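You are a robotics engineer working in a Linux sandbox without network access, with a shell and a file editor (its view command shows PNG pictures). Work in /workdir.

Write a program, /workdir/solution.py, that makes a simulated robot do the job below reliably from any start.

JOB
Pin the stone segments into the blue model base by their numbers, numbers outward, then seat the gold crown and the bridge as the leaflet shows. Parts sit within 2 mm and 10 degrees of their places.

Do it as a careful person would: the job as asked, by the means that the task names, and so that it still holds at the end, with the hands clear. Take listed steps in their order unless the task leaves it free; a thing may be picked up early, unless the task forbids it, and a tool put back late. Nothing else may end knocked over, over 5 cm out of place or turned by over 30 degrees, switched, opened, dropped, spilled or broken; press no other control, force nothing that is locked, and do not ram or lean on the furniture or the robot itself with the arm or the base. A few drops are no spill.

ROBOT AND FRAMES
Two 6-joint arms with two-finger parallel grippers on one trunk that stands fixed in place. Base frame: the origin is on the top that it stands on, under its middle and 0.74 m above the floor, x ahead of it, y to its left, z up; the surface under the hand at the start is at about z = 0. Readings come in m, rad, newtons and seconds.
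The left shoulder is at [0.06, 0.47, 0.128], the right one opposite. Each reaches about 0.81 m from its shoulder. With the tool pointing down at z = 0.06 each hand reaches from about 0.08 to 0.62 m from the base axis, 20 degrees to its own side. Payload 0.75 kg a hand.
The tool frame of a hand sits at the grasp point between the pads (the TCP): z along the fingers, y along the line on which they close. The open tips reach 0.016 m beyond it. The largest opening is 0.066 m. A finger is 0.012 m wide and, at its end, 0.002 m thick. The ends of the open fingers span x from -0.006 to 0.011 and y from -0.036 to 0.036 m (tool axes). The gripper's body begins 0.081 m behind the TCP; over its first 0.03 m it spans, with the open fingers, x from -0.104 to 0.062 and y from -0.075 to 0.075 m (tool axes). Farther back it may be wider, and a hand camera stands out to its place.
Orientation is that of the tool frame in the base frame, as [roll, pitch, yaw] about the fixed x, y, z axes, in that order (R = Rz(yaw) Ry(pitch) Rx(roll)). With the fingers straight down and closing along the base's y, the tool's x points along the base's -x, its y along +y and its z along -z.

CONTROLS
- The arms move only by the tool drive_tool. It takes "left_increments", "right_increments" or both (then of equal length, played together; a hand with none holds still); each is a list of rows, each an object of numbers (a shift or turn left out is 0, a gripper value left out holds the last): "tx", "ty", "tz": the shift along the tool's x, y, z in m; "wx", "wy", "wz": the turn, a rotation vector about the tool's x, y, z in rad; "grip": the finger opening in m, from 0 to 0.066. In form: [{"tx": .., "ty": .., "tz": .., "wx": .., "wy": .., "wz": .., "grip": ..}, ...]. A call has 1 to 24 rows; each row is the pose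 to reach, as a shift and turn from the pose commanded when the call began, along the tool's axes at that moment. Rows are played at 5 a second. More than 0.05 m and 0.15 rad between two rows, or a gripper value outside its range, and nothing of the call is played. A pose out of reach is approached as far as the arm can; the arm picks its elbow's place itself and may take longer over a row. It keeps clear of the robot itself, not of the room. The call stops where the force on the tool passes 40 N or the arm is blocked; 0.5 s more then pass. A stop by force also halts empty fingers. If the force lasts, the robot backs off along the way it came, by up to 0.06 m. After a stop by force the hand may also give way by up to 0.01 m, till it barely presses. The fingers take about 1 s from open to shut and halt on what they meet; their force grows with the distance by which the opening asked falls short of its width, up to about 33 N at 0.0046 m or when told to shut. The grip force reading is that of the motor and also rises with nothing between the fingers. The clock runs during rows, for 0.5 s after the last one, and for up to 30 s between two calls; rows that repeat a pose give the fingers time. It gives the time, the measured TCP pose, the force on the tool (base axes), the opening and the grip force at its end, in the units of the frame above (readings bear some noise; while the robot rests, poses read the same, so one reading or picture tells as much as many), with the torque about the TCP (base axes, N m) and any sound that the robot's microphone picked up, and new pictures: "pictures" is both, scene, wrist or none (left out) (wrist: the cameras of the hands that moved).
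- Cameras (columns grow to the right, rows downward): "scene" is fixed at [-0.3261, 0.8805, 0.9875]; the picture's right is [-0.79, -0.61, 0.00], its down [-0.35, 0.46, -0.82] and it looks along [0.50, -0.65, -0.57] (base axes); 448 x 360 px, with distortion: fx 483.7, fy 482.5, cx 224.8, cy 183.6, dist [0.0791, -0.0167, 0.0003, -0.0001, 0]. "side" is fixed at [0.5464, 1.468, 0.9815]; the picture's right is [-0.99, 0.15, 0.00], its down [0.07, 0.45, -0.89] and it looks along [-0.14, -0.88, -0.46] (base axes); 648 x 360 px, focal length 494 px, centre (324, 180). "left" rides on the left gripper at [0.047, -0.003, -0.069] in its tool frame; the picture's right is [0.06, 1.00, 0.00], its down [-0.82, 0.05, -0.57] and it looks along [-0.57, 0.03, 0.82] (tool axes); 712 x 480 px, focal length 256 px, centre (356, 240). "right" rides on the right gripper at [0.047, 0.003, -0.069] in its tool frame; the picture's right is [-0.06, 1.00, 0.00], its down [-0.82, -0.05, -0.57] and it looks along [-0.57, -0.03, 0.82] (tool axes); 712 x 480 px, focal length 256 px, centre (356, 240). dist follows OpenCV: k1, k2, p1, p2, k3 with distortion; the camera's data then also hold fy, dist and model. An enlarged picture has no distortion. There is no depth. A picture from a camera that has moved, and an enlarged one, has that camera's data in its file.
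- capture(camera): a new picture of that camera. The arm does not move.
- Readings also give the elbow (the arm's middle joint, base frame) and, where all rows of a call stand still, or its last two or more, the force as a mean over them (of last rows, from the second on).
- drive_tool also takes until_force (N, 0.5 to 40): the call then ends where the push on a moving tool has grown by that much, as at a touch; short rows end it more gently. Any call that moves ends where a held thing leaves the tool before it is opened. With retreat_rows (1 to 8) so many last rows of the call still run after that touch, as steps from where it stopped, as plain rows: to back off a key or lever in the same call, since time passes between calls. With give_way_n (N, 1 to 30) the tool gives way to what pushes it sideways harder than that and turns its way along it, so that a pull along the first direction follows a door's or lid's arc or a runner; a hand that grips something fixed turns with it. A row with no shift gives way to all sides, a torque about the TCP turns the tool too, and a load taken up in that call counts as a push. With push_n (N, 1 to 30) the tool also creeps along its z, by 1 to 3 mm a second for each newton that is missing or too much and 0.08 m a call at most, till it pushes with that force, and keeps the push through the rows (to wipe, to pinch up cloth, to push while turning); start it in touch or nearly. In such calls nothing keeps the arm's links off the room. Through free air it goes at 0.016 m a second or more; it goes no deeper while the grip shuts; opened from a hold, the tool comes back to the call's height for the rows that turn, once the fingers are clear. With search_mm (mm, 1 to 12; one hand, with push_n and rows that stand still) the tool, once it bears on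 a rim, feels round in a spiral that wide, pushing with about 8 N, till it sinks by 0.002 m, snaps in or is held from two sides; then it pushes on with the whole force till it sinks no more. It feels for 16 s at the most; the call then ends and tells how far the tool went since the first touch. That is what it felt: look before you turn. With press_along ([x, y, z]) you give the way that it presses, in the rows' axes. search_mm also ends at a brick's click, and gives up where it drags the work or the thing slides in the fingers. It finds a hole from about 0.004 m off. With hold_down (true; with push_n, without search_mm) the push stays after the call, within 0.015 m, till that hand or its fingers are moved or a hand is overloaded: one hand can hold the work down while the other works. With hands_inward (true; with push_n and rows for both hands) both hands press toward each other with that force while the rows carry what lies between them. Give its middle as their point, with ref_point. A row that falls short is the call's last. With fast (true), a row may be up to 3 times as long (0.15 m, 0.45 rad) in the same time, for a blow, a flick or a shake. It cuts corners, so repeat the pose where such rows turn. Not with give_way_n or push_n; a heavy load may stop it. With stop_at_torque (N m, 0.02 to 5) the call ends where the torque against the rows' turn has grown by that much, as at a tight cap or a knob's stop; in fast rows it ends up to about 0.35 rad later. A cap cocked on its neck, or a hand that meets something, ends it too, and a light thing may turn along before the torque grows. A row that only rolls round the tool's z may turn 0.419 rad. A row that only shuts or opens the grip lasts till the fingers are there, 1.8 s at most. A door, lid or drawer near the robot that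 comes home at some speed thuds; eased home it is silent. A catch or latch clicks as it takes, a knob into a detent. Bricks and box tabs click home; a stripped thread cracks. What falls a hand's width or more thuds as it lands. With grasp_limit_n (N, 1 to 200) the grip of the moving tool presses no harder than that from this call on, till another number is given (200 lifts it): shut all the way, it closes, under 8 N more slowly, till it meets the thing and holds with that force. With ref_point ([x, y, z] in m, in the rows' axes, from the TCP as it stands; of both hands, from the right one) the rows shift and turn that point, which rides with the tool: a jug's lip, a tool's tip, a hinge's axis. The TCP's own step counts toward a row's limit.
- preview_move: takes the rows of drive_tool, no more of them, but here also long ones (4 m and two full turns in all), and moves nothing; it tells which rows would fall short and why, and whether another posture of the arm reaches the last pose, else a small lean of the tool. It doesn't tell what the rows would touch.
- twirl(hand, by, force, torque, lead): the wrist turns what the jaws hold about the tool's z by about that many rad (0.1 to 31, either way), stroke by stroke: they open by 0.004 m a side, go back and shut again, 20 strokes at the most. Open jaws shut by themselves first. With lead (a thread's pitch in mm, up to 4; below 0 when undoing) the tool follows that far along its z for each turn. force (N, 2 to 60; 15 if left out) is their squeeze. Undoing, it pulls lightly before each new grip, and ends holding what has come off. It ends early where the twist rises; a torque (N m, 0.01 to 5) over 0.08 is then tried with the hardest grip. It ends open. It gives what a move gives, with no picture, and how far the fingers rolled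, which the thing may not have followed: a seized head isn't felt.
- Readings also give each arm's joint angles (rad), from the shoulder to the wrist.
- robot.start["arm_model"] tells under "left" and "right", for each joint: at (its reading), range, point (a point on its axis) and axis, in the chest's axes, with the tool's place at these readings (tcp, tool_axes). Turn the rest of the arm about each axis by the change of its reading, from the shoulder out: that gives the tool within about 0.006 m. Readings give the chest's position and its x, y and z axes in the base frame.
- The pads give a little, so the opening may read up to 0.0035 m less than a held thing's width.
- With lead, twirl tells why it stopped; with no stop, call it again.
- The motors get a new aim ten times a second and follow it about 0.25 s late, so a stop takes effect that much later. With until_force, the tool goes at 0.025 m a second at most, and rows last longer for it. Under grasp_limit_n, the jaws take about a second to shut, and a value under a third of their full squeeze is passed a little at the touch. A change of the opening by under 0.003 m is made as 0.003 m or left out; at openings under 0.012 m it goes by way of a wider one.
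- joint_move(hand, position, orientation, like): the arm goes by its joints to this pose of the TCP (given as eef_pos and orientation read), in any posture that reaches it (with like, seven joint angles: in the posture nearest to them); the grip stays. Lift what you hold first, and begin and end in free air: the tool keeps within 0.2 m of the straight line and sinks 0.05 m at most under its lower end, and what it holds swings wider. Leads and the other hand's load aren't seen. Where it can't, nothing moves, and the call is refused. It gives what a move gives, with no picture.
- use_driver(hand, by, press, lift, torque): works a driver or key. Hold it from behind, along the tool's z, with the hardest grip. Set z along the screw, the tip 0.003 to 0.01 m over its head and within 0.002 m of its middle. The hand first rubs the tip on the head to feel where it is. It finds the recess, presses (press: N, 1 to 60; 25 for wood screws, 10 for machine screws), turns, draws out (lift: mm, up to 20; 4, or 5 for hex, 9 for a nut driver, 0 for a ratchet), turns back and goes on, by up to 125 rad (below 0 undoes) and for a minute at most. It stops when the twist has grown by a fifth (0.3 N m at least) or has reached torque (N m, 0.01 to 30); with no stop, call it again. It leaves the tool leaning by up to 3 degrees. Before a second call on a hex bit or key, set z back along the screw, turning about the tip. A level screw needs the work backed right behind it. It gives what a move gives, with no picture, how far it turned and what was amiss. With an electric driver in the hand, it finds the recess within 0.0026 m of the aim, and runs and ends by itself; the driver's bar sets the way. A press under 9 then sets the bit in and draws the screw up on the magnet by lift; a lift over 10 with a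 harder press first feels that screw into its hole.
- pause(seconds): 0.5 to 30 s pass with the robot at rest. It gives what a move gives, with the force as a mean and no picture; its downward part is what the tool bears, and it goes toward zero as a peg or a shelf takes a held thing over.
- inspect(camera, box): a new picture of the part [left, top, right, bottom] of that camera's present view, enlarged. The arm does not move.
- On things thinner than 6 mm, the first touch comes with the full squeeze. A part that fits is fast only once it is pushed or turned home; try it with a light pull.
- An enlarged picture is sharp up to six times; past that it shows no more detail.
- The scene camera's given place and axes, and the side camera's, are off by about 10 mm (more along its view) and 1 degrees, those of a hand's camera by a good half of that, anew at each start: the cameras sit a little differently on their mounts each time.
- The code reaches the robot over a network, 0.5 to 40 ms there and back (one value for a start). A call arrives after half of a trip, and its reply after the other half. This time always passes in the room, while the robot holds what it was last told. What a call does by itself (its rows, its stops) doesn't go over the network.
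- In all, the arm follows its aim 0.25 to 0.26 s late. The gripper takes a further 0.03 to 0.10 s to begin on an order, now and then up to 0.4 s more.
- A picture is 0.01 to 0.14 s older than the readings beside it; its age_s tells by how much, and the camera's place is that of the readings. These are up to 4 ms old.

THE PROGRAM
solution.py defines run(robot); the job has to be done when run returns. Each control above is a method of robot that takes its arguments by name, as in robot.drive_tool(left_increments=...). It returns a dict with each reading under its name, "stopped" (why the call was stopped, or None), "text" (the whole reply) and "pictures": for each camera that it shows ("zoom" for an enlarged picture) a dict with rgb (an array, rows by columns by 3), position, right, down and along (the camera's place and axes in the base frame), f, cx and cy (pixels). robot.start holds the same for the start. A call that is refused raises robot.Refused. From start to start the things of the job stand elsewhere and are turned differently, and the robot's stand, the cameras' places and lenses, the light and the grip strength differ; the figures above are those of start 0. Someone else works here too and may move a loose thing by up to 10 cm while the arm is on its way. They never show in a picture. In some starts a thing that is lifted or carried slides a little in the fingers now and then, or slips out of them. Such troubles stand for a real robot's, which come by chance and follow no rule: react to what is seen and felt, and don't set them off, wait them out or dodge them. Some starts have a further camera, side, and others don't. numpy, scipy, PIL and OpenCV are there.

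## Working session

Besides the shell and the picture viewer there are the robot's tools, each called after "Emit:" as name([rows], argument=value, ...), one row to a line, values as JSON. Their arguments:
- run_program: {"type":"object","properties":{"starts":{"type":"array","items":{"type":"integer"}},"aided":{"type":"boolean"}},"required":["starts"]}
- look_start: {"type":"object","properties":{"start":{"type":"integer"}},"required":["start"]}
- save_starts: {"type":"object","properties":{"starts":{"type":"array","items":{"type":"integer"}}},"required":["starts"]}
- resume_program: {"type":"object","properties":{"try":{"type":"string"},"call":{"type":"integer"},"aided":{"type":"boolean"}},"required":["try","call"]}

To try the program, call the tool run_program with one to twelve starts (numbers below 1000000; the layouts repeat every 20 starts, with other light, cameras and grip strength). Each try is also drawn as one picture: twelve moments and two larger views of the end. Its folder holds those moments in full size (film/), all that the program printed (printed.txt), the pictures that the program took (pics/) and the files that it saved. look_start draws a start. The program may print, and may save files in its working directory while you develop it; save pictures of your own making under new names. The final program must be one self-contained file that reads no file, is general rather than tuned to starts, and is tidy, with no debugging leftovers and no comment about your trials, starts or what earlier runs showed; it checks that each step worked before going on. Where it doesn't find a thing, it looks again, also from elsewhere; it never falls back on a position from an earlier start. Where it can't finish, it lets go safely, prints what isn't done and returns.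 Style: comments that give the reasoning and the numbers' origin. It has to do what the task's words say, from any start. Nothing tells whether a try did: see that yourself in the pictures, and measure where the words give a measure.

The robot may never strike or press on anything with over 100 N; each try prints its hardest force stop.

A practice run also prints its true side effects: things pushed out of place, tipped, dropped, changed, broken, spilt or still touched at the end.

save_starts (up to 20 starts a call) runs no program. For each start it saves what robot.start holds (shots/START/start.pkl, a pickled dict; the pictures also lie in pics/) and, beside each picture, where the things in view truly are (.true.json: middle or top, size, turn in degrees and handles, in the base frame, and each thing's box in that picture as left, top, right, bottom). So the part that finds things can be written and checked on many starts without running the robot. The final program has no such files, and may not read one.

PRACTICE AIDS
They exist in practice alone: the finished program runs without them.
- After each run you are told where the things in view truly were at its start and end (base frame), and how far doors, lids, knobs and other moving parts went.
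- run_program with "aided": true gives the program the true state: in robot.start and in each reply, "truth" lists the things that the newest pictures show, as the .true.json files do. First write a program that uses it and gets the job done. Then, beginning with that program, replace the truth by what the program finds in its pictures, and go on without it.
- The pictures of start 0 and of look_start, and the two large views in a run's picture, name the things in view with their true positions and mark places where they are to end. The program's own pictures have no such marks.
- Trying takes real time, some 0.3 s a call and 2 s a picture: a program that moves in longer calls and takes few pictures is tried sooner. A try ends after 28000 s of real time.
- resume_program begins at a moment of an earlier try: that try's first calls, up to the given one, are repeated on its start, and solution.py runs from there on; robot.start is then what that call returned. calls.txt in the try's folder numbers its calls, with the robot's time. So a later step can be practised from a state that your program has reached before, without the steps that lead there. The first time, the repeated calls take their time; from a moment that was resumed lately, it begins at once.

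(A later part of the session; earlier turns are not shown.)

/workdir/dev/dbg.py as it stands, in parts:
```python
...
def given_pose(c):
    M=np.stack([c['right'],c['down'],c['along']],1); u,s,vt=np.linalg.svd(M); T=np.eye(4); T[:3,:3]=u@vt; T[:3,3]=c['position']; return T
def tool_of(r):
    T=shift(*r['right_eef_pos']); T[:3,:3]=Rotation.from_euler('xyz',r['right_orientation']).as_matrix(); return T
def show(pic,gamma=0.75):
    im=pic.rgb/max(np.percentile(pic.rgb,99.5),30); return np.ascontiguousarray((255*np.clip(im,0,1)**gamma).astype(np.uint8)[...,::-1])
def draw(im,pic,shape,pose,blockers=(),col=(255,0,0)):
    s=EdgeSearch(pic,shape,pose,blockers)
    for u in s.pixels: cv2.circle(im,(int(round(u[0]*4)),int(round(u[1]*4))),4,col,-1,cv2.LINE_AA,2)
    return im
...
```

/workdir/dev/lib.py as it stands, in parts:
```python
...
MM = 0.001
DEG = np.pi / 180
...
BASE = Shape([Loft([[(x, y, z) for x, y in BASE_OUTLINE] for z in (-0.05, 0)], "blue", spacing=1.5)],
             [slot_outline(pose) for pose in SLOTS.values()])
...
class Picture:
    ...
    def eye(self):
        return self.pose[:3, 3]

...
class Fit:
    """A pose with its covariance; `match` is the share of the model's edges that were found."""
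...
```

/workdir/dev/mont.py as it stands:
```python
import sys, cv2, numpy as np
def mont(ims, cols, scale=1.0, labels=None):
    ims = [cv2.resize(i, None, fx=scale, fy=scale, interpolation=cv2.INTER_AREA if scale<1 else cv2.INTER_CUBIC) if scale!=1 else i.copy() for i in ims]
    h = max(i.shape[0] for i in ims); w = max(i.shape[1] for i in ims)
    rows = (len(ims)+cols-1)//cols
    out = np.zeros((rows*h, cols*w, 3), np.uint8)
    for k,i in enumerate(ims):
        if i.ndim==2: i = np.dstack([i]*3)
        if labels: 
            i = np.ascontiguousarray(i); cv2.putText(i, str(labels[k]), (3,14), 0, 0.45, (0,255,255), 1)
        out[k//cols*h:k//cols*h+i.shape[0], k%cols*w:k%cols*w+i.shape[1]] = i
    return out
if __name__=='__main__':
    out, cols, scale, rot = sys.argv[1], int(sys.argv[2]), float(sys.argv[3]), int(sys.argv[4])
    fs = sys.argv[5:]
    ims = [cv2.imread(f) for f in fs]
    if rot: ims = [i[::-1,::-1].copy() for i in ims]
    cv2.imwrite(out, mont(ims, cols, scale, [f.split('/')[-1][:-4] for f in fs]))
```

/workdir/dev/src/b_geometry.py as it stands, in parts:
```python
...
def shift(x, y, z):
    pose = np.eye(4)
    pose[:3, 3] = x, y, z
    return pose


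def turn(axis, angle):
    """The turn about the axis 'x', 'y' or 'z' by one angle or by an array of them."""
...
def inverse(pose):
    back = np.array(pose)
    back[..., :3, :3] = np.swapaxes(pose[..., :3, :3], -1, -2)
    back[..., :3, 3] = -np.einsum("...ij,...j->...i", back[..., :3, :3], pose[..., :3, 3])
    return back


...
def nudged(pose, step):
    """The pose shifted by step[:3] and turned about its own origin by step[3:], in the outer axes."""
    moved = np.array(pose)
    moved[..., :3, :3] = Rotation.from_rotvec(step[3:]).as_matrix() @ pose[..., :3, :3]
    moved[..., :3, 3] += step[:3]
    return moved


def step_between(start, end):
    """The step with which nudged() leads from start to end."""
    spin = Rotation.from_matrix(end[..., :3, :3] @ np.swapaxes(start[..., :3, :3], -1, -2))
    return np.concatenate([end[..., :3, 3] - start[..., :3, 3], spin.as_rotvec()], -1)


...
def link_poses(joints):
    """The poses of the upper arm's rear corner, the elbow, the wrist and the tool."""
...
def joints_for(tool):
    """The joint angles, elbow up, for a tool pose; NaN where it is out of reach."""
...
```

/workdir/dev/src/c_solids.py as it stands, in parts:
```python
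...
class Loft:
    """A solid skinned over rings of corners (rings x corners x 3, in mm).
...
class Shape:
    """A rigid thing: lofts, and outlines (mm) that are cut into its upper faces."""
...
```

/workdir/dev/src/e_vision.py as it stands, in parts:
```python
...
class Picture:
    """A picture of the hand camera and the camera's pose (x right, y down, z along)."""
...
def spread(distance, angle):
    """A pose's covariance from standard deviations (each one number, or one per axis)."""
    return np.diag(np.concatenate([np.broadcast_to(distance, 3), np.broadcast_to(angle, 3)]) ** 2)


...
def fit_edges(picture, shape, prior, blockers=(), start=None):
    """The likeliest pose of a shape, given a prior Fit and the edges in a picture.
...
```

```bash
cd /workdir/dev; for f in src/*.py; do echo "=== $f"; cat $f; done; cat build.py dbg.py
```

```text
=== src/a_header.py
"""Builds the dental die model with the right arm and its hand camera."""
from dataclasses import dataclass, field
from itertools import product

import cv2
import numpy as np
from scipy.optimize import least_squares
from scipy.spatial import ConvexHull
from scipy.spatial.transform import Rotation

MM = 0.001
DEG = np.pi / 180
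=== src/b_geometry.py


# ---------------------------------------------------------------------------
# Poses (4 x 4 matrices; most helpers also take stacks of them)
# ---------------------------------------------------------------------------

def shift(x, y, z):
    pose = np.eye(4)
    pose[:3, 3] = x, y, z
    return pose


def turn(axis, angle):
    """The turn about the axis 'x', 'y' or 'z' by one angle or by an array of them."""
    angle = np.asarray(angle, float)
    i, j = {"x": (1, 2), "y": (2, 0), "z": (0, 1)}[axis]
    pose = np.tile(np.eye(4), angle.shape + (1, 1))
    pose[..., i, i] = pose[..., j, j] = np.cos(angle)
    pose[..., j, i] = np.sin(angle)
    pose[..., i, j] = -np.sin(angle)
    return pose


def inverse(pose):
    back = np.array(pose)
    back[..., :3, :3] = np.swapaxes(pose[..., :3, :3], -1, -2)
    back[..., :3, 3] = -np.einsum("...ij,...j->...i", back[..., :3, :3], pose[..., :3, 3])
    return back


def carry(pose, points):
    """Points, given in the axes of a pose (or of each in a stack), in the outer axes."""
    points = np.asarray(points, float)
    if points.ndim == 1:
        return pose[..., :3, :3] @ points + pose[..., :3, 3]
    return points @ np.swapaxes(pose[..., :3, :3], -1, -2) + pose[..., None, :3, 3]


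def nudged(pose, step):
    """The pose shifted by step[:3] and turned about its own origin by step[3:], in the outer axes."""
    moved = np.array(pose)
    moved[..., :3, :3] = Rotation.from_rotvec(step[3:]).as_matrix() @ pose[..., :3, :3]
    moved[..., :3, 3] += step[:3]
    return moved


def step_between(start, end):
    """The step with which nudged() leads from start to end."""
    spin = Rotation.from_matrix(end[..., :3, :3] @ np.swapaxes(start[..., :3, :3], -1, -2))
    return np.concatenate([end[..., :3, 3] - start[..., :3, 3], spin.as_rotvec()], -1)


def gap_between(one, other):
    """The distance and the angle between two poses."""
    step = step_between(one, other)
    return np.linalg.norm(step[..., :3], axis=-1), np.linalg.norm(step[..., 3:], axis=-1)


def unit(vectors):
    return vectors / np.maximum(np.linalg.norm(vectors, axis=-1, keepdims=True), 1e-12)


def heading(pose):
    """The angle of a pose's x axis about the vertical."""
    return np.arctan2(pose[..., 1, 0], pose[..., 0, 0])


# ---------------------------------------------------------------------------
# The right arm's kinematics (lengths and ranges as in robot.start["arm_model"])
# ---------------------------------------------------------------------------

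SHOULDER = np.array([0.06, -0.47, 0.128])
UPPER_ARM, ELBOW_OFFSET, FOREARM, HAND = 0.3, 0.06, 0.3, 0.2
# The joints' ranges, less a margin. The wrist stays bent by 0.3 rad, off its singular pose.
JOINT_LOW = np.array([-1.2, -1.7, 0.36, -1.9, 0.30, -2.97])
JOINT_HIGH = np.array([2.3, 1.16, 2.95, 1.9, 2.14, 2.97])
FINGERS_DOWN = turn("y", np.pi)


def link_poses(joints):
    """The poses of the upper arm's rear corner, the elbow, the wrist and the tool."""
    q = np.moveaxis(np.asarray(joints, float), -1, 0)
    corner = shift(*SHOULDER) @ turn("z", q[0]) @ turn("y", q[1]) @ shift(0, 0, UPPER_ARM)
    elbow = corner @ shift(ELBOW_OFFSET, 0, 0) @ turn("y", q[2])
    wrist = elbow @ shift(0, 0, FOREARM) @ turn("z", q[3]) @ turn("y", q[4])
    return corner, elbow, wrist, wrist @ turn("z", q[5]) @ shift(0, 0, HAND)


def joints_for(tool):
    """The joint angles, elbow up, for a tool pose; NaN where it is out of reach."""
    wrist = tool[..., :3, 3] - HAND * tool[..., :3, 2] - SHOULDER
    out, up = np.hypot(wrist[..., 0], wrist[..., 1]), wrist[..., 2]
    upper, slant = np.hypot(UPPER_ARM, ELBOW_OFFSET), np.arctan2(ELBOW_OFFSET, UPPER_ARM)
    cosine = (out ** 2 + up ** 2 - upper ** 2 - FOREARM ** 2) / (2 * upper * FOREARM)
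    bend = np.arccos(np.where(abs(cosine) <= 1, cosine, np.nan))
    waist = np.arctan2(wrist[..., 1], wrist[..., 0])
    lean = np.arctan2(out, up) - np.arctan2(FOREARM * np.sin(bend), upper + FOREARM * np.cos(bend))
    rest = inverse(turn("z", waist) @ turn("y", lean + bend)) @ tool
    return np.stack([waist, lean - slant, bend + slant,
                     np.arctan2(rest[..., 1, 2], rest[..., 0, 2]),
                     np.arccos(np.clip(rest[..., 2, 2], -1, 1)),
                     np.arctan2(rest[..., 2, 1], -rest[..., 2, 0])], -1)
=== src/c_solids.py


# ---------------------------------------------------------------------------
# Solid models: what the camera's edges are matched with
# ---------------------------------------------------------------------------

class Loft:
    """A solid skinned over rings of corners (rings x corners x 3, in mm).

    Faces that meet at more than `crease` show an edge; else only the outline shows.
    `trust` weighs its edges in a fit: low where the model is only a likeness.
    """

    def __init__(self, rings, paint, crease=20 * DEG, trust=1.0, spacing=0.7):
        rings = np.asarray(rings, float) * MM
        self.paint, self.trust = paint, trust
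        self.corners = rings.reshape(-1, 3)
        hull = ConvexHull(self.corners)
        self.outer_corners = self.corners[hull.vertices]
        self.planes = np.unique(hull.equations.round(6), axis=0)

        beside = np.roll(rings, -1, axis=1)
        sides = unit(np.cross(beside[1:] - rings[:-1], rings[1:] - beside[:-1]))
        caps = unit(np.cross(rings, beside).sum(1))
        faces = np.concatenate([np.broadcast_to(-caps[0], (1,) + sides.shape[1:]), sides,
                                np.broadcast_to(caps[-1], (1,) + sides.shape[1:])])
        faces = faces * np.sign(caps[0] @ (rings[-1] - rings[0]).mean(0))
        pairs = [(rings, beside, faces[:-1], faces[1:]),
                 (rings[:-1], rings[1:], np.roll(faces[1:-1], 1, axis=1), faces[1:-1])]
        start, end, one, other = (np.concatenate([p[i].reshape(-1, 3) for p in pairs]) for i in range(4))
        sharp = (one * other).sum(1) < np.cos(crease)
        self.samples = edge_samples(start, end, one, other, sharp, spacing * MM)


def edge_samples(start, end, one, other, sharp, spacing):
    """Rows of point, direction, the two faces' normals and sharpness, evenly along edges."""
    counts = np.maximum(np.round(np.linalg.norm(end - start, axis=1) / spacing), 1).astype(int)
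    edge = np.repeat(np.arange(len(start)), counts)
    along = np.concatenate([(np.arange(n) + 0.5) / n for n in counts])[:, None]
    points = start[edge] + along * (end - start)[edge]
    return np.column_stack([points, unit(end - start)[edge], one[edge], other[edge], sharp[edge]])


class Shape:
    """A rigid thing: lofts, and outlines (mm) that are cut into its upper faces."""

    def __init__(self, lofts, outlines=()):
        self.lofts = lofts
        blocks = [loft.samples for loft in lofts]
        for outline in np.asarray(outlines, float) * MM:
            up = np.tile([0.0, 0.0, 1.0], (len(outline), 1))
            blocks.append(edge_samples(outline, np.roll(outline, -1, axis=0), up, up, np.ones(len(up)), 0.7 * MM))
        samples = np.concatenate(blocks)
        self.points, self.directions, self.one, self.other = np.split(samples[:, :12], 4, axis=1)
        self.sharp = samples[:, 12] > 0
        self.owner = np.concatenate([np.full(len(b), i if i < len(lofts) else 0) for i, b in enumerate(blocks)])
        self.trust = np.array([loft.trust for loft in lofts])[self.owner]
        corners = np.concatenate([loft.outer_corners for loft in lofts])
        self.hull = ConvexHull(corners)
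        self.corners = corners[self.hull.vertices]
        self.middle = (corners.min(0) + corners.max(0)) / 2

    def shown_edges(self, eye):
        """The samples that show from a point in its own axes, and the way across each edge."""
        sight = eye - self.points
        front_one, front_other = (self.one * sight).sum(1) > 0, (self.other * sight).sum(1) > 0
        shown = np.flatnonzero((front_one != front_other) | (self.sharp & front_one))
        for index, loft in enumerate(self.lofts):
            shown = shown[(self.owner[shown] == index) | ~hidden_by(loft, eye, self.points[shown], -0.05 * MM)]
        across = np.where(self.sharp[shown, None], np.cross(self.directions[shown], sight[shown]),
                          self.one[shown] + self.other[shown])
        return shown, unit(across)


def hidden_by(loft, eye, points, margin):
    """Which points the loft's hull, grown by a margin, hides from the eye."""
    at_eye = loft.planes[:, :3] @ eye + loft.planes[:, 3] - margin
    rate = (points - eye) @ loft.planes[:, :3].T
    crossing = -at_eye / np.where(rate == 0, 1e-12, rate)
    enters = np.where(rate < 0, crossing, 0).max(1)
    return enters < np.where(rate >= 0, crossing, 1).min(1).clip(max=1)


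def rectangle(length, width, z):
    return [(length / 2 * i, width / 2 * j, z) for i, j in ((1, 1), (-1, 1), (-1, -1), (1, -1))]
=== src/d_models.py


BASE_TOP = 30 * MM
SLOT_SIZE = (3.3, 7.54)
# The middle (mm) of each of the base's slots 1 to 9, and the way outward there (degrees).
SLOT_PLACES = [(-26.87, 18.13, -175.9), (-25.63, 7.94, -169.3), (-20.51, -7.27, -152.9),
               (-7.88, -19.97, -111.9), (6.93, -20.33, -70.9), (18.27, -11.12, -33.6),
               (23.21, -1.04, -19.8), (25.54, 7.52, -11.1), (26.84, 17.72, -4.3)]
# A segment's axes: the origin where the pin leaves the stone, y outward, z up to the teeth.
SLOTS = {number: shift(x * MM, y * MM, 0) @ turn("z", (angle - 90) * DEG)
         for number, (x, y, angle) in enumerate(SLOT_PLACES, 1)}
HALF_OUTLINE = [(11.11, -39.26), (29.25, -29.19), (44.39, -1.93), (44.39, 30.32), (37.35, 35.39)]
BASE_OUTLINE = HALF_OUTLINE + [(-x, y) for x, y in reversed(HALF_OUTLINE)]


def slot_outline(pose):
    return carry(pose, np.array(rectangle(*SLOT_SIZE, 0)) * MM) / MM


BASE = Shape([Loft([[(x, y, z) for x, y in BASE_OUTLINE] for z in (-0.05, 0)], "blue", spacing=1.5)],
             [slot_outline(pose) for pose in SLOTS.values()])
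=== src/e_vision.py


# ---------------------------------------------------------------------------
# Pictures, and fitting a model's edges to them
# ---------------------------------------------------------------------------

class Picture:
    """A picture of the hand camera and the camera's pose (x right, y down, z along)."""

    def __init__(self, data, pose):
        self.rgb = cv2.GaussianBlur(data["rgb"].astype(np.float32), (0, 0), 0.8)
        self.size = np.array(self.rgb.shape[1::-1])
        self.f, self.centre = data["f"], np.array([data["cx"], data["cy"]]) - 0.5
        self.pose = pose

    @property
    def eye(self):
        return self.pose[:3, 3]

    def pixels(self, points):
        local = (points - self.eye) @ self.pose[:3, :3]
        return self.centre + self.f * local[..., :2] / np.maximum(local[..., 2:], 1e-3)

    def rays(self, pixels):
        flat = (np.asarray(pixels, float) - self.centre) / self.f
        return np.concatenate([flat, np.ones_like(flat[..., :1])], -1) @ self.pose[:3, :3].T

    def at_height(self, pixels, height):
        rays = self.rays(pixels)
        return self.eye + rays * (height - self.eye[2]) / np.minimum(rays[..., 2:], -1e-3)

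    def scale_at(self, point):
        """Pixels per metre at a point."""
        return self.f / ((point - self.eye) @ self.pose[:3, 2])

    def holds(self, pixels, border=0):
        return ((pixels >= border) & (pixels <= self.size - 1 - border)).all(-1)


def sample(image, pixels):
    pixels = pixels.astype(np.float32)
    return cv2.remap(image, pixels[..., 0], pixels[..., 1], cv2.INTER_LINEAR, borderMode=cv2.BORDER_REPLICATE)


def spread(distance, angle):
    """A pose's covariance from standard deviations (each one number, or one per axis)."""
    return np.diag(np.concatenate([np.broadcast_to(distance, 3), np.broadcast_to(angle, 3)]) ** 2)


@dataclass
class Fit:
    """A pose with its covariance; `match` is the share of the model's edges that were found."""
    pose: np.ndarray
    cov: np.ndarray
    match: float = 0.0
    count: int = 0


class EdgeSearch:
    """The colour steps in a picture across the edges that a shape shows in a pose."""

    def __init__(self, picture, shape, pose, blockers):
        shown, across = shape.shown_edges(carry(inverse(pose), picture.eye))
        points = carry(pose, shape.points[shown])
        keep = picture.holds(picture.pixels(points), 3)
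        for blocker, place, margin in blockers:
            back = inverse(place)
            for loft in blocker.lofts:
                keep[keep] = ~hidden_by(loft, carry(back, picture.eye), carry(back, points[keep]), margin)
        self.picture, self.shown = picture, shown[keep]
        self.local, self.trust = shape.points[self.shown], shape.trust[self.shown]
        self.pixels = picture.pixels(points[keep])
        sight = unit(points[keep] - picture.eye)
        across = across[keep] @ pose[:3, :3].T
        across -= sight * (across * sight).sum(1, keepdims=True)
        self.normals = unit((across @ picture.pose[:3, :3])[:, :2])

    def scan(self, reach):
        """Finds the steps within so many pixels of each sample."""
        steps = np.arange(-reach - 2, reach + 3.0)
        line = self.pixels[:, None] + steps[:, None] * self.normals[:, None]
        along = (self.normals[:, ::-1] * (1, -1))[:, None]
        colour = sum(sample(self.picture.rgb, line + k * along) for k in (-2, 0, 2)) / 3
        slope = np.linalg.norm(colour[:, 2:] - colour[:, :-2], axis=2)
        before, here, after = slope[:, :-2], slope[:, 1:-1], slope[:, 2:]
        # A step counts in full from about a tenth of the brightness on; 2 grey levels are grain.
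        contrast = np.maximum(here - 2, 0) / (colour[:, 2:-2].mean(2) + 15)
        self.strength = np.where((here >= before) & (here > after), contrast / (contrast + 0.08), 0)
        self.offsets = steps[2:-2] + np.clip(0.5 * (before - after) / np.minimum(before - 2 * here + after, -1e-6), -1, 1)

    def motion(self, pose):
        """How far each sample lies across its edge in a pose, and the Jacobian of that."""
        picture = self.picture
        points = carry(pose, self.local)
        pixels = picture.pixels(points)
        depth = (points - picture.eye) @ picture.pose[:3, 2]
        inward = -(self.normals * (pixels - picture.centre)).sum(1)
        pull = np.column_stack([picture.f * self.normals, inward]) / depth[:, None] @ picture.pose[:3, :3].T
        return ((pixels - self.pixels) * self.normals).sum(1), np.hstack([pull, np.cross(points - pose[:3, 3], pull)])

    def nearest(self, moved, width):
        """For each sample, the way to the best step about so many pixels off, and its weight."""
        miss = self.offsets - moved[:, None]
        worth = self.strength * np.exp(-0.5 * (miss / width) ** 2)
        best = worth.argmax(1)
        rows = np.arange(len(best))
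        return miss[rows, best], worth[rows, best]

    def best_slide(self, reach):
        """The shift in the picture that lays the most samples on steps."""
        blur = max(1.0, reach / 12)
        worth = cv2.GaussianBlur(self.strength.astype(np.float32), (0, 0), blur, sigmaY=0.01)
        grid = np.arange(-reach, reach + 0.1, blur)
        slides = np.array([s for s in product(grid, grid) if np.hypot(*s) <= reach])
        column = np.round(slides @ self.normals.T).astype(int) + reach
        total = worth[np.arange(len(worth)), column] @ self.trust
        return slides[np.argmax(total * np.exp(-0.15 * (slides ** 2).sum(1) / reach ** 2))]


def fit_edges(picture, shape, prior, blockers=(), start=None):
    """The likeliest pose of a shape, given a prior Fit and the edges in a picture.

    Blockers are (shape, pose, margin) of what may stand in front of it.
    """
    pose = prior.pose if start is None else start
    knowledge = np.linalg.inv(prior.cov)
    scale = picture.scale_at(pose[:3, 3])
    # Edges are found to half a pixel, and the models hold to about 0.08 mm.
    noise = np.hypot(0.5, 0.08 * MM * scale)
    cov, width = prior.cov, None
    for _ in range(3):
        search = EdgeSearch(picture, shape, pose, blockers)
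        if len(search.shown) < 12:
            return Fit(prior.pose, prior.cov)
        moved, jacobian = search.motion(pose)
        if width is None:
            doubt = np.sqrt(np.einsum("ni,ij,nj->n", jacobian, cov, jacobian)).mean()
            width = np.clip(doubt, 2 * noise, 30)
            if start is None and doubt > 3 * noise:
                reach = int(min(3 * doubt, 90))
                search.scan(reach)
                slide = picture.pose[:3, :2] @ search.best_slide(reach) / scale
                pose = nudged(pose, np.r_[slide, 0, 0, 0])
                width = max(0.35 * width, 2 * noise)
                continue
        search.scan(int(3 * width + 2))
        for _ in range(7):
            moved, jacobian = search.motion(pose)
            miss, worth = search.nearest(moved, width)
            # Neighbouring samples share their errors, so a whole outline counts as about 40.
            weight = worth * search.trust / np.hypot(noise, 0.3 * width) ** 2 * min(0.3, 80 / len(miss))
            cov = np.linalg.inv(knowledge + jacobian.T @ (weight[:, None] * jacobian))
            pose = nudged(pose, cov @ (jacobian.T @ (weight * miss) + knowledge @ step_between(pose, prior.pose)))
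            width = max(0.8 * width, 1.5 * noise)
    worth = search.nearest(search.motion(pose)[0], 1.5 * noise)[1]
    return Fit(pose, cov, np.average(np.minimum(worth / 0.4, 1), weights=search.trust), len(worth))
import sys,glob,os
d=os.path.dirname(os.path.abspath(__file__))
src=''.join(open(f).read() for f in sorted(glob.glob(d+'/src/*.py')))
open(d+'/lib.py','w').write(src)
if len(sys.argv)>1:
    extra=''.join('\n\n'+open(f).read() for f in sys.argv[1:] if f!='final')
    open(d+'/../solution.py','w').write(src+extra)
from lib import *
import pickle, json, glob, time
from mont import mont
np.set_printoptions(precision=3, suppress=True, linewidth=200)
def given_pose(c):
    M=np.stack([c['right'],c['down'],c['along']],1); u,s,vt=np.linalg.svd(M); T=np.eye(4); T[:3,:3]=u@vt; T[:3,3]=c['position']; return T
def tool_of(r):
    T=shift(*r['right_eef_pos']); T[:3,:3]=Rotation.from_euler('xyz',r['right_orientation']).as_matrix(); return T
def show(pic,gamma=0.75):
    im=pic.rgb/max(np.percentile(pic.rgb,99.5),30); return np.ascontiguousarray((255*np.clip(im,0,1)**gamma).astype(np.uint8)[...,::-1])
def draw(im,pic,shape,pose,blockers=(),col=(255,0,0)):
    s=EdgeSearch(pic,shape,pose,blockers)
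    for u in s.pixels: cv2.circle(im,(int(round(u[0]*4)),int(round(u[1]*4))),4,col,-1,cv2.LINE_AA,2)
    return im
def fmt(T): return '(%7.1f %7.1f %6.1f | %6.1f %6.1f %6.1f)'%(*(T[:3,3]*1000),*Rotation.from_matrix(T[:3,:3]).as_euler('xyz',degrees=True))
```

```bash
cd /workdir/dev; for f in common.py e4.py e5.py e6.py t_fing.py fit_arm.py mont.py; do echo "=== $f"; cat $f; done
```

```text
=== common.py
import numpy as np, cv2, json, pickle, time
from scipy.spatial.transform import Rotation as Rot
np.set_printoptions(precision=4, suppress=True, linewidth=200)
def Rrpy(o): return Rot.from_euler('xyz', o).as_matrix()
def Rz(a): return Rot.from_euler('z', a).as_matrix()
def Ry(a): return Rot.from_euler('y', a).as_matrix()
def Rx(a): return Rot.from_euler('x', a).as_matrix()
DOWN = np.array([[-1.,0,0],[0,1,0],[0,0,-1]])
SH = np.array([0.06,-0.47,0.128])
LO = np.array([-3.054,-1.815,0.035,-3.054,-1.83,-3.054]); HI = np.array([3.054,1.22,3.106,3.054,2.199,3.054])
def fk(q):
    R = Rz(q[0]) @ Ry(q[1]); corner = SH + R @ [0,0,0.3]; el = SH + R @ [0.06,0,0.3]
    R = R @ Ry(q[2]); w = el + R @ [0,0,0.3]
    R = R @ Rz(q[3]) @ Ry(q[4]) @ Rz(q[5])
    return w + R @ [0,0,0.2], R, corner, el, w
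def ik(p, R):
    w = p - 0.2*R[:,2] - SH
    q0 = np.arctan2(w[1], w[0]); r = np.hypot(w[0], w[1]); d = np.hypot(r, w[2]); a = np.hypot(.06,.3); off = np.arctan2(.06,.3)
    c = (d*d - a*a - .09)/(2*a*.3)
    if abs(c) > 1: return None
    bend = np.arccos(c)
    q1 = np.arctan2(r, w[2]) - np.arctan2(.3*np.sin(bend), a+.3*np.cos(bend)) - off
    q2 = bend + off
    M = (Rz(q0) @ Ry(q1+q2)).T @ R
    q3, q4, q5 = Rot.from_matrix(M).as_euler('ZYZ')
    return np.array([q0,q1,q2,q3,q4,q5])
def safe(q, wall=-0.58):
    if q is None or (q<LO+0.05).any() or (q>HI-0.05).any() or q[4]<0.25 or abs(q[3])>2: return False
    p,R,corner,el,w = fk(q)
    return min(corner[1],el[1],w[1]) > wall+0.045
def joints(r): 
    j = r['right_joint angles']; return np.array([j[0],j[1],j[3],j[4],j[5],j[6]])

class Arm:
    def __init__(s, robot, side='right'):
        s.r = robot; s.side = side
        s.last = robot.start
        s.p, s.R = s.meas()
        c = robot.start['pictures'][side]
        s.cp = s.R.T @ (c['position']-s.p); s.cR = s.R.T @ np.stack([c['right'],c['down'],c['along']],1)
    def meas(s):
        return np.array(s.last[s.side+'_eef_pos']), Rrpy(s.last[s.side+'_orientation'])
    def cam(s):
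        p,R = s.meas(); M = R @ s.cR
        return dict(position=p+R@s.cp, right=M[:,0], down=M[:,1], along=M[:,2], f=256.1, cx=356., cy=240.)
    def play(s, poses, grip=None, **kw):
        i = 0
        while i < len(poses):
            rows = []
            for p,R in poses[i:i+20]:
                a = s.R.T @ (p-s.p); b = Rot.from_matrix(s.R.T @ R).as_rotvec()
                row = {k: float(v) for k,v in zip(('tx','ty','tz','wx','wy','wz'), np.r_[a,b])}
                if grip is not None: row['grip'] = grip
                rows.append(row)
            i += 20
            s.last = s.r.drive_tool(**{s.side+'_increments': rows}, **kw)
            s.p, s.R = p, R
            if s.last['stopped']:
                print('STOPPED', s.last['stopped']); s.p, s.R = s.meas(); break
        return s.last
    def go(s, p, R=None, grip=None, step=0.04, rstep=0.13, hold=0, **kw):
        p = np.array(p, float); R = s.R if R is None else R
        d = p-s.p; w = Rot.from_matrix(s.R.T @ R).as_rotvec()
        n = max(1, int(np.ceil(max(np.linalg.norm(d)/step, np.linalg.norm(w)/rstep))))
        poses = [(s.p+d*i/n, s.R @ Rot.from_rotvec(w*i/n).as_matrix()) for i in list(range(1,n+1))+[n]*hold]
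        assert all(safe(ik(*x)) for x in poses), 'unsafe'
        return s.play(poses, grip, **kw)
    def goj(s, p, R, grip=None, lift=0.05, **kw):
        q0, q1 = ik(s.p, s.R), ik(p, R)
        assert safe(q1), 'unsafe goal'
        ts = np.linspace(0,1,200); P = [fk(q0+(q1-q0)*t)[:2] for t in ts]
        P = [(a+[0,0,lift*np.sin(np.pi*t)], b) for (a,b),t in zip(P,ts)]
        poses = []; cur = P[0]
        for k in range(1,200):
            if k==199 or np.linalg.norm(P[k+1][0]-cur[0])>0.035 or Rot.from_matrix(cur[1].T@P[k+1][1]).magnitude()>0.135:
                poses.append(P[k]); cur = P[k]
        return s.play(poses, grip, **kw)
    def zoom(s, P, half=40):
        return zoom_at(s.r, s.side, s.cam(), P, half)

def proj(c, P):
    P = np.asarray(P, float) - c['position']
    z = P @ c['along']
    return np.stack([c['cx'] + c['f']*(P @ c['right'])/z, c['cy'] + c['f']*(P @ c['down'])/z], -1)
def zoom_at(robot, cam, c, P, half):
    u, v = proj(c, P)
    hw, hh = half*712/480, half
    u = min(max(u, hw), 712-hw); v = min(max(v, hh), 480-hh)
    return robot.inspect(camera=cam, box=[int(u-hw), int(v-hh), int(u+hw), int(v+hh)])
def rec(r, **kw):
    d = {k:v for k,v in r.items() if k.startswith('right') or k in ('time_s','truth','stopped')}
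    d['pictures'] = r.get('pictures'); d.update(kw); return d
def hand_points(w=0.066):
    P=[]
    for s in (-1,1):
        for z,x0,x1,t in ((0.016,-0.002,0.006,0.003),(0,-0.007,0.011,0.007),(-0.025,-0.018,0.02,0.015),(-0.055,-0.03,0.032,0.026)):
            P+=[(x,s*(w/2+y),z) for x in (x0,x1) for y in (0,t)]
    P+=[(x,y,z) for x in (-0.025,0.025) for y in (-0.076,-0.04,0,0.04,0.076) for z in (-0.075,-0.105)]
    P+=[(x,y,z) for x,z in ((0.047,-0.067),(0.068,-0.075),(0.06,-0.09)) for y in (-0.01,0.013)]
    P+=[(x,y,z) for x,z in ((-0.107,-0.103),(-0.06,-0.115),(-0.112,-0.13),(-0.06,-0.15)) for y in (-0.023,0.023)]
    P+=[(x,y,z) for x in (-0.03,0.03) for y in (-0.03,0.03) for z in (-0.15,-0.22)]
    return np.array(P)
def clear(p,R,leaf=0.41):
    P=hand_points()@R.T+p
    return P[:,2].min()>0.046 and (P[:,0]-0.55*P[:,2]).max()<leaf and np.hypot(P[:,0],P[:,1]).min()>0.10 and P[:,1].min()>-0.56
=== e4.py
def run(robot):
    A = Arm(robot,'right')
    T = {t['name']:t for t in robot.start['truth']}
    B = np.array(T['blue model base']['centre']); B[2]=0.03
    az = np.arctan2(B[1]+0.47, B[0]-0.06)
    log = []
    rng = np.random.default_rng(0)
    def view(yaw, pitch, roll, dist):
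        R = Rz(az+yaw) @ Ry(pitch) @ Rx(roll) @ DOWN
        d = R @ np.array([-0.45,0,0.893])
        p = B - dist*d - R @ A.cp
        return p, R
    k = 0
    for yaw in (0,-0.8,-1.6,-2.4,-1.2,0.0,0.8,1.6,2.4,1.2):
        for pitch, roll, dist in ((0.45,0,0.17),(0.0,0,0.17),(0.3,0.3*(-1)**k,0.22)):
            p,R = view(yaw,pitch,roll,dist)
            if not safe(ik(p,R)): print('skip'); continue
            r = A.goj(p,R,lift=0.02)
            z = A.zoom(B, 256*0.062/dist)
            log.append(rec(z, cmd=(p,R), kind='view', **{k_:v for k_,v in r.items() if k_.startswith('right')}))
        k += 1
    p,R = view(0,0.1,0,0.15)
    A.goj(p,R)
    for ax in range(3):
        for sgn,n in ((1,12),(-1,20),(1,8)):
            for i in range(n):
                d = np.zeros(3); d[ax]=sgn*0.0004
                r = A.go(A.p+d)
                print(ax, A.p*1000, np.array(r['right_eef_pos'])*1000, (np.array(r['right_eef_pos'])-A.p)*1000, r['right_orientation'], r['right_ft_force'])
                pic = A.zoom(B,90)['pictures'] if i%2==1 else None
                log.append(rec(r, cmd=(A.p,A.R), kind='step', pictures=pic))
    pickle.dump(log, open('log.pkl','wb'))
=== e5.py
def run(robot):
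    A = Arm(robot,'right'); Lh = Arm(robot,'left')
    log=[]
    def lgo(p,R,grip=None):
        d = p-Lh.p; w = Rot.from_matrix(Lh.R.T @ R).as_rotvec()
        n = max(1, int(np.ceil(max(np.linalg.norm(d)/0.04, np.linalg.norm(w)/0.13))))
        return Lh.play([(Lh.p+d*i/n, Lh.R @ Rot.from_rotvec(w*i/n).as_matrix()) for i in list(range(1,n+1))+[n]*3],grip)
    for g in (0.066,0.045,0.03,0.02,0.012,0.0):
        r=A.go(A.p,grip=g,hold=5)
        z=robot.inspect(camera='right',box=[356-178,120,356+178,360])
        log.append(rec(r,pictures=z['pictures'],kind='fing'))
    A.go(A.p,grip=0.066,hold=5)
    R = Rz(np.pi/2)@Ry(-0.96)@DOWN
    A.goj(np.array([0.28,-0.12,0.26]),R)
    P=np.array([0.28,0.17,0.20])
    for yaw,g in ((0,0.066),(-np.pi/2,0.066),(np.pi/2,0.02),(np.pi/4,0.02),(0,0.02)):
        r=lgo(P,Rz(yaw)@DOWN,g)
        z=A.zoom(P+[0,0,0.09],100)
        log.append(dict(pictures=z['pictures'],kind='left',p=r['left_eef_pos'],o=r['left_orientation']))
    pickle.dump(log, open('log.pkl','wb'))
=== e6.py
def run(robot):
    A = Arm(robot,'right')
    T = {t['name']:t for t in robot.start['truth']}
    B = np.array(T['blue model base']['centre']); B[2]=0.03
    key = tuple(B[:2])
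    names = {(0.301,-0.218):['crown die','left incisor segment','right incisor segment','three-tooth segment','premolar die'],
             (0.293,-0.216):['canine segment','molar segment','rack1','rack2'],
             (0.317,-0.189):['bridge die','gap segment','porcelain bridge','gold crown','stand']}[key]
    T['rack1']=dict(centre=[0.219,-0.395,0.018]); T['rack2']=dict(centre=[0.219,-0.035,0.018])
    T['stand']=dict(centre=[0.333,-0.043,0.018])
    log = []
    def shoot(name,P,yaw,elev,dist,half):
        az = np.arctan2(P[1]+0.47, P[0]-0.06)
        for extra in np.arange(0,0.09,0.01):
            for off in (0.55,0.35,0.15):
                R = Rz(az+yaw) @ Ry(off-elev) @ DOWN
                p = P - (dist+extra)*(R @ np.array([-np.sin(off),0,np.cos(off)])) - R @ A.cp
                if safe(ik(p,R)) and clear(p,R):
                    r = A.goj(p,R,lift=0.04); r = A.go(p,R,hold=1)
                    z = A.zoom(P, max(40,256*half/(dist+extra)))
                    log.append(rec(r, pictures=z['pictures'], name=name, P=P, yaw=T[name].get('yaw') if name in T else 0))
                    return
        print('skip',name,yaw,elev)
    for yaw in (0,-1.2,-2.4,1.2,2.4):
        for elev in (0.1,0.6): shoot('base',B,yaw,elev,0.17,0.06)
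    for n in names:
        P = np.array(T[n]['centre'])
        A.goj(A.p+[0,0,0.05],A.R,lift=0)
        if n.startswith('rack') or n=='stand':
            for yaw in (-1.5,0,1.5):
                for elev in (0.15,0.8): shoot(n,P,yaw,elev,0.17,0.085 if n!='stand' else 0.055)
            continue
        for yaw,elev in ((-2.7,0.55),(-2.2,1.1),(-1.6,0.6),(-1.1,1.15),(-0.5,0.6),(0,0.1),(0,1.15),(0.5,0.6),(1.1,1.15),(1.6,0.6),(2.2,1.1),(2.7,0.55)):
            shoot(n,P,yaw,elev,0.125,0.02)
    pickle.dump(log, open('log.pkl','wb'))
=== t_fing.py
from dbg import *
# calibrate start 2 with the new code, then fit the fingers
L=[l for l in pickle.load(open('/workdir/runs/006_start2/log.pkl','rb')) if l['kind']=='view']
obs=[]
t=time.time()
for l in L:
    c=l['pictures']['zoom']; pic=Picture(c,given_pose(c))
    f=fit_edges(pic,BASE,Fit(shift(.317,-.273,.03)@turn('z',-98.4*DEG),spread(6*MM,2*DEG)))
    obs.append((joints_for(tool_of(l)),inverse(pic.pose)@f.pose)); print(round(f.match,2),end=' ')
print(time.time()-t)
X0=np.mean([inverse(tool_of(l))@given_pose(l['pictures']['zoom']) for l in L],0); print(X0)
u,s,vt=np.linalg.svd(X0[:3,:3]); X0[:3,:3]=u@vt
Q=np.array([o[0] for o in obs]); T=np.array([o[1] for o in obs])
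def res(x):
    W=link_poses(Q+np.r_[0,x[:4],0])[3]@nudged(X0,x[4:10])@T
    return (step_between(shift(x[10],x[11],.03)@turn('z',x[12]),W)*[1e3,1e3,1e3,150,150,150]).ravel()
r=least_squares(res,np.r_[np.zeros(10),.317,-.273,-1.71],x_scale=.01); print(np.degrees(r.x[:4]),r.x[4:7]*1000,np.degrees(r.x[7:10]),r.fun.reshape(-1,6).std(0))
X=nudged(X0,r.x[4:10])
F=[l for l in pickle.load(open('/workdir/runs/007_start2/log.pkl','rb')) if l['kind']=='fing']
pickle.dump(X,open('X2.pkl','wb'))
def finger(p,w,s):
    z0,x0,x1,t0,x2,x3,i1,t1,i0=p
    rings=[[(a,s*(w*500+b),z) for a,b in ((xa,i),(xb,i),(xb,t),(xa,t))] for z,xa,xb,i,t in ((z0,x0,x1,i0,t0),(-20,x2,x3,i1,t1))]
    return rings
p=np.array([16,-2,5,2,-16,18,1,13,0.])
ims=[]
for l in F[::2]:
    pic=Picture(l['pictures']['zoom'],X); im=show(pic,0.5)
    draw(im,pic,Shape([Loft(finger(p,l['right_gripper_width'],s),'black') for s in(-1,1)]),np.eye(4)); ims.append(im[100:400])
cv2.imwrite('/tmp/m.png',mont(ims,1))
=== fit_arm.py
from vis import *
m,out=pickle.load(open('base_fit.pkl','rb'))
V=[o for o in out if o['kind']=='view']
X0=inv(V[0]['tool'])@V[0]['cam']
print('cam in tool spread', np.std([T2v(inv(X0)@inv(o['tool'])@o['cam']) for o in out],0)*1000)
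for o in out:
    t=o['cam']@inv(X0); o['qq']=ik(t[:3,3],t[:3,:3])
def torques(q):
    # gravity torque per joint from rough masses
    def U(q):
        p,R,c,e,w=fk(q)
        return 0.8*(SH+0.7*(c-SH))[2]+0.75*((e+w)/2)[2]+0.1*w[2]+0.8*(w+R@[-0.012,0,0.09])[2]
    return np.array([-(U(q+d)-U(q-d))/2e-4*9.81 for d in np.eye(6)*1e-4])
for o in out: o['tau']=torques(o['qq'])
def model(x,o):
    q=o['qq']+x[:6]+x[16:22]*o['tau']+x[22:28]*np.tanh(o['tau']/0.03)
    p,R=fk(q)[:2]
    T=o['T'].copy(); T[:3,3]*=1+x[15]
    W=T4(R,p)@X0@v2T(x[6:12])@T
    B=T4(Rz(np.radians(-98)+x[14]),[0.317+x[12],-0.273+x[13],0.03])
    return T2v(inv(B)@W)
for name,free in (('handeye',list(range(6,16))),('offsets',list(range(1,16))),('+sag',list(range(1,22))),('+play',list(range(1,16))+list(range(22,28))),('both',list(range(1,28)))):
    def f(y):
        x=np.zeros(28); x[free]=y
        return np.concatenate([model(x,o)*[1000,1000,1000,200,200,200] for o in V]+[y*10])
    r=least_squares(f,np.zeros(len(free)),x_scale=1e-2); x=np.zeros(28); x[free]=r.x
    E=np.array([model(x,o) for o in V])
    print(name,'rms mm',E[:,:3].std(0)*1000,'deg',np.degrees(E[:,3:].std(0)))
    print('  off',np.degrees(x[:6]),'he',x[6:9]*1000,np.degrees(x[9:12]),'base',x[12:14]*1000,'scale',x[15],'\n  sag',np.degrees(x[16:22]),'play',np.degrees(x[22:]))
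for o,e in zip(V,E): print(np.round(e[:3]*1000,1),np.round(np.degrees(e[3:]),2),np.round(o['tau'],2))
E=np.array([model(x,o) for o in out if o['kind']=='step']); print(E.mean(0)*1000,E.std(0)*1000)
=== mont.py
import sys, cv2, numpy as np
def mont(ims, cols, scale=1.0, labels=None):
    ims = [cv2.resize(i, None, fx=scale, fy=scale, interpolation=cv2.INTER_AREA if scale<1 else cv2.INTER_CUBIC) if scale!=1 else i.copy() for i in ims]
    h = max(i.shape[0] for i in ims); w = max(i.shape[1] for i in ims)
    rows = (len(ims)+cols-1)//cols
    out = np.zeros((rows*h, cols*w, 3), np.uint8)
    for k,i in enumerate(ims):
        if i.ndim==2: i = np.dstack([i]*3)
        if labels: 
            i = np.ascontiguousarray(i); cv2.putText(i, str(labels[k]), (3,14), 0, 0.45, (0,255,255), 1)
        out[k//cols*h:k//cols*h+i.shape[0], k%cols*w:k%cols*w+i.shape[1]] = i
    return out
if __name__=='__main__':
    out, cols, scale, rot = sys.argv[1], int(sys.argv[2]), float(sys.argv[3]), int(sys.argv[4])
    fs = sys.argv[5:]
    ims = [cv2.imread(f) for f in fs]
    if rot: ims = [i[::-1,::-1].copy() for i in ims]
    cv2.imwrite(out, mont(ims, cols, scale, [f.split('/')[-1][:-4] for f in fs]))
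```

View /workdir/start0/pics/000_scene.png

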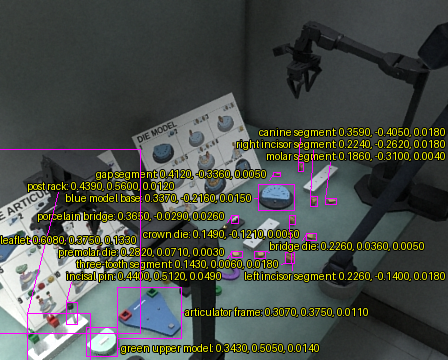

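View /workdir/start0/pics/000_right.png

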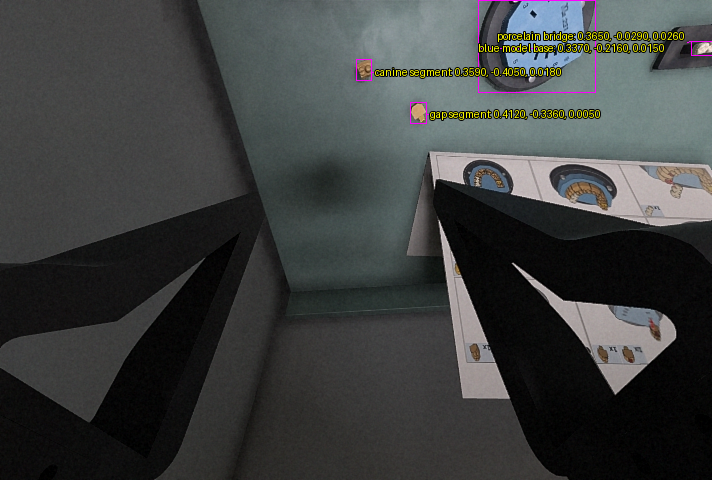

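```bash
cd /workdir/dev; cat > /tmp/a.py <<'E'
import sys; sys.path.insert(0,'/workdir/dev')
from dbg import *
F=[l for l in pickle.load(open('/workdir/runs/007_start2/log.pkl','rb')) if l['kind']=='fing']
ims=[show(Picture(l['pictures']['zoom'],np.eye(4)),0.5) for l in F]
cv2.imwrite('/tmp/m.png',mont(ims,2,0.9,[l['right_gripper_width'] for l in F]))
V=pickle.load(open('views.pkl','rb'))
for k,v in V.items(): print(k,len(v))
E
python3 /tmp/a.py
```

```text
(9, 'base') 10
(9, 'crown die') 10
(9, 'left incisor segment') 10
(9, 'right incisor segment') 11
(9, 'three-tooth segment') 10
(9, 'premolar die') 8
(10, 'base') 10
(10, 'bridge die') 10
(10, 'gap segment') 10
(10, 'porcelain bridge') 10
(10, 'gold crown') 10
(10, 'stand') 6
(16, 'base') 10
(16, 'canine segment') 11
(16, 'molar segment') 9
(16, 'rack1') 3
```

View /tmp/m.png

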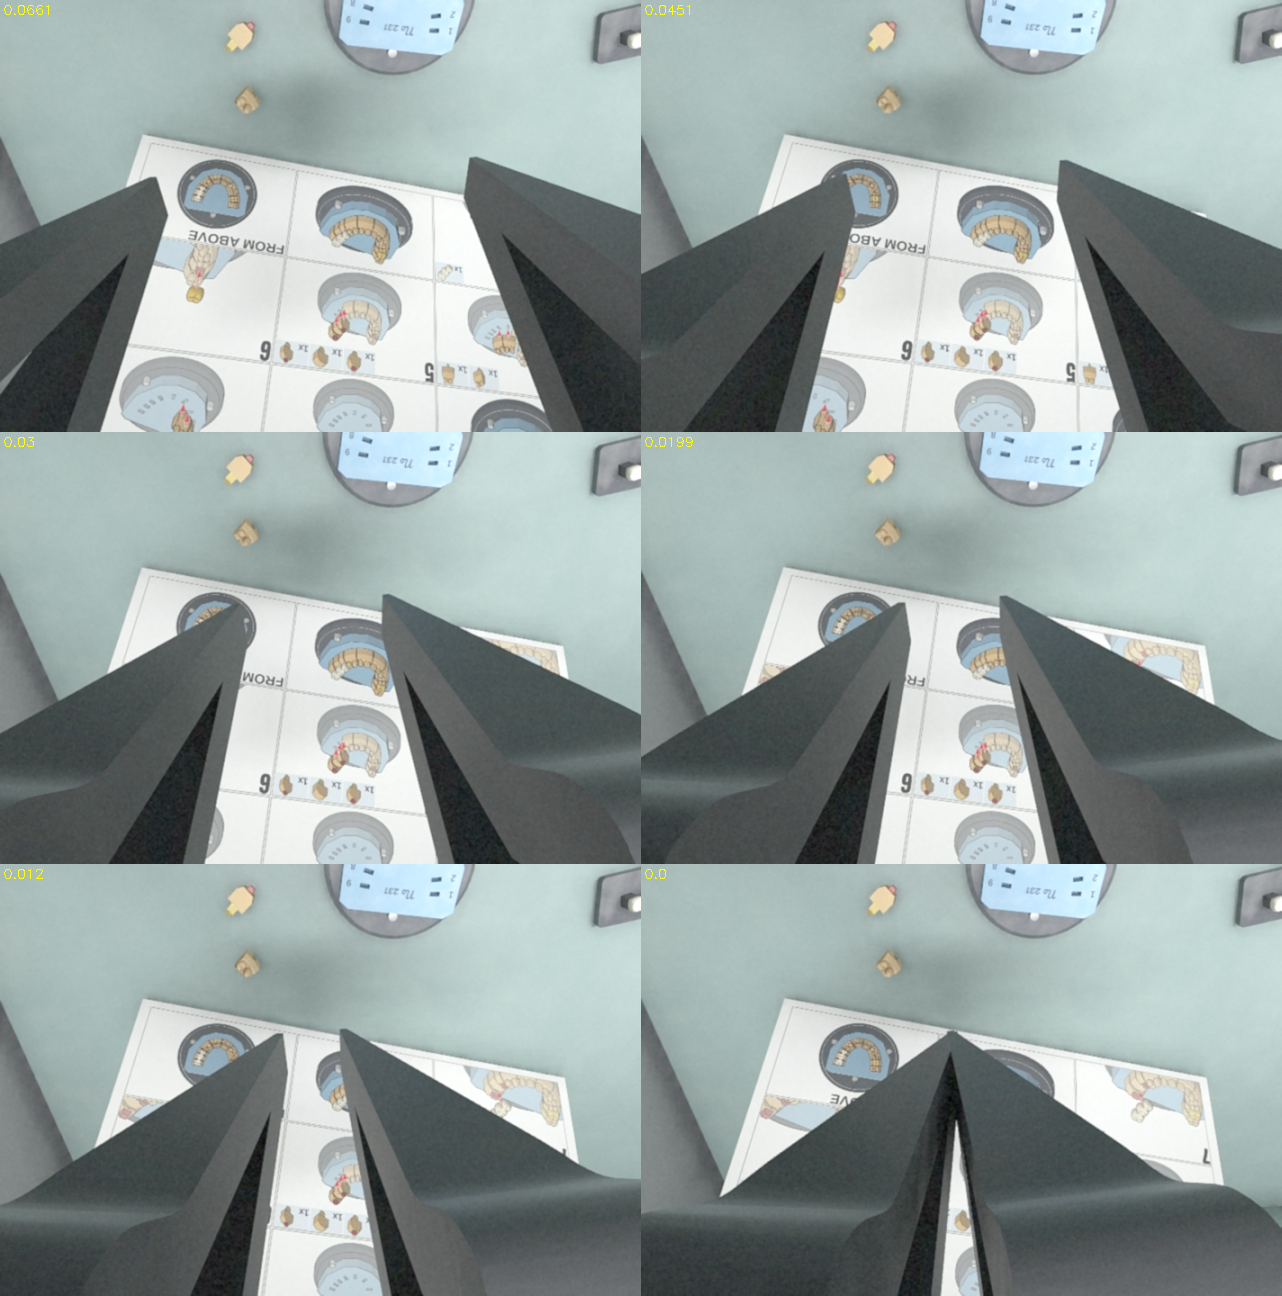

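```bash
cd /workdir/dev; cat > t_fing.py <<'E'
from dbg import *
L=[l for l in pickle.load(open('/workdir/runs/006_start2/log.pkl','rb')) if l['kind']=='view']
obs=[]
for l in L:
    c=l['pictures']['zoom']; pic=Picture(c,given_pose(c))
    f=fit_edges(pic,BASE,Fit(shift(.317,-.273,.03)@turn('z',-98.4*DEG),spread(6*MM,2*DEG)))
    if f.match>0.85:
        f=fit_edges(pic,BASE,Fit(f.pose,spread(6*MM,5*DEG)),start=f.pose)
        obs.append((joints_for(tool_of(l)),inverse(pic.pose)@f.pose))
X0=np.mean([inverse(tool_of(l))@given_pose(l['pictures']['zoom']) for l in L],0); print(X0)
u,s,vt=np.linalg.svd(X0[:3,:3]); X0[:3,:3]=u@vt
Q=np.array([o[0] for o in obs]); T=np.array([o[1] for o in obs])
def res(x):
    W=link_poses(Q+np.r_[0,x[:4],0])[3]@nudged(X0,x[4:10])@T
    return (step_between(shift(x[10],x[11],.03)@turn('z',x[12]),W)*[1e3,1e3,1e3,150,150,150]).ravel()
r=least_squares(res,np.r_[np.zeros(10),.317,-.273,-1.71],x_scale=.01); print(len(obs),np.degrees(r.x[:4]),r.x[4:7]*1000,np.degrees(r.x[7:10]),r.x[10:],r.fun.reshape(-1,6).std(0))
X=nudged(X0,r.x[4:10])
F=[l for l in pickle.load(open('/workdir/runs/007_start2/log.pkl','rb')) if l['kind']=='fing']
pickle.dump(X,open('X2.pkl','wb'))
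def finger(p,w,s):
    z0,x0,x1,t0,x2,x3,i1,t1,i0=p
    rings=[[(a,s*(w*500+b),z) for a,b in ((xa,i),(xb,i),(xb,t),(xa,t))] for z,xa,xb,i,t in ((z0,x0,x1,i0,t0),(-20,x2,x3,i1,t1))]
    return rings
p=np.array([16,-2,5,2,-16,18,1,13,0.])
ims=[]
for l in F[::2]:
    pic=Picture(l['pictures']['zoom'],X); im=show(pic,0.5)
    draw(im,pic,Shape([Loft(finger(p,l['right_gripper_width'],s),'black') for s in(-1,1)]),np.eye(4)); ims.append(im[100:400])
cv2.imwrite('/tmp/m.png',mont(ims,1))
E
python3 t_fing.py
```

```text
[[-0.06  -0.817 -0.574  0.047]
 [ 0.998 -0.049 -0.034  0.003]
 [-0.    -0.575  0.818 -0.069]
 [ 0.     0.     0.     1.   ]]
23 [ 0.092 -0.257  1.384  0.46 ] [ 8.86  -0.237 -1.66 ] [-0.182  0.103 -1.713] [ 0.313 -0.269 -1.698] [0.255 0.24  0.252 0.304 0.323 0.385]
```

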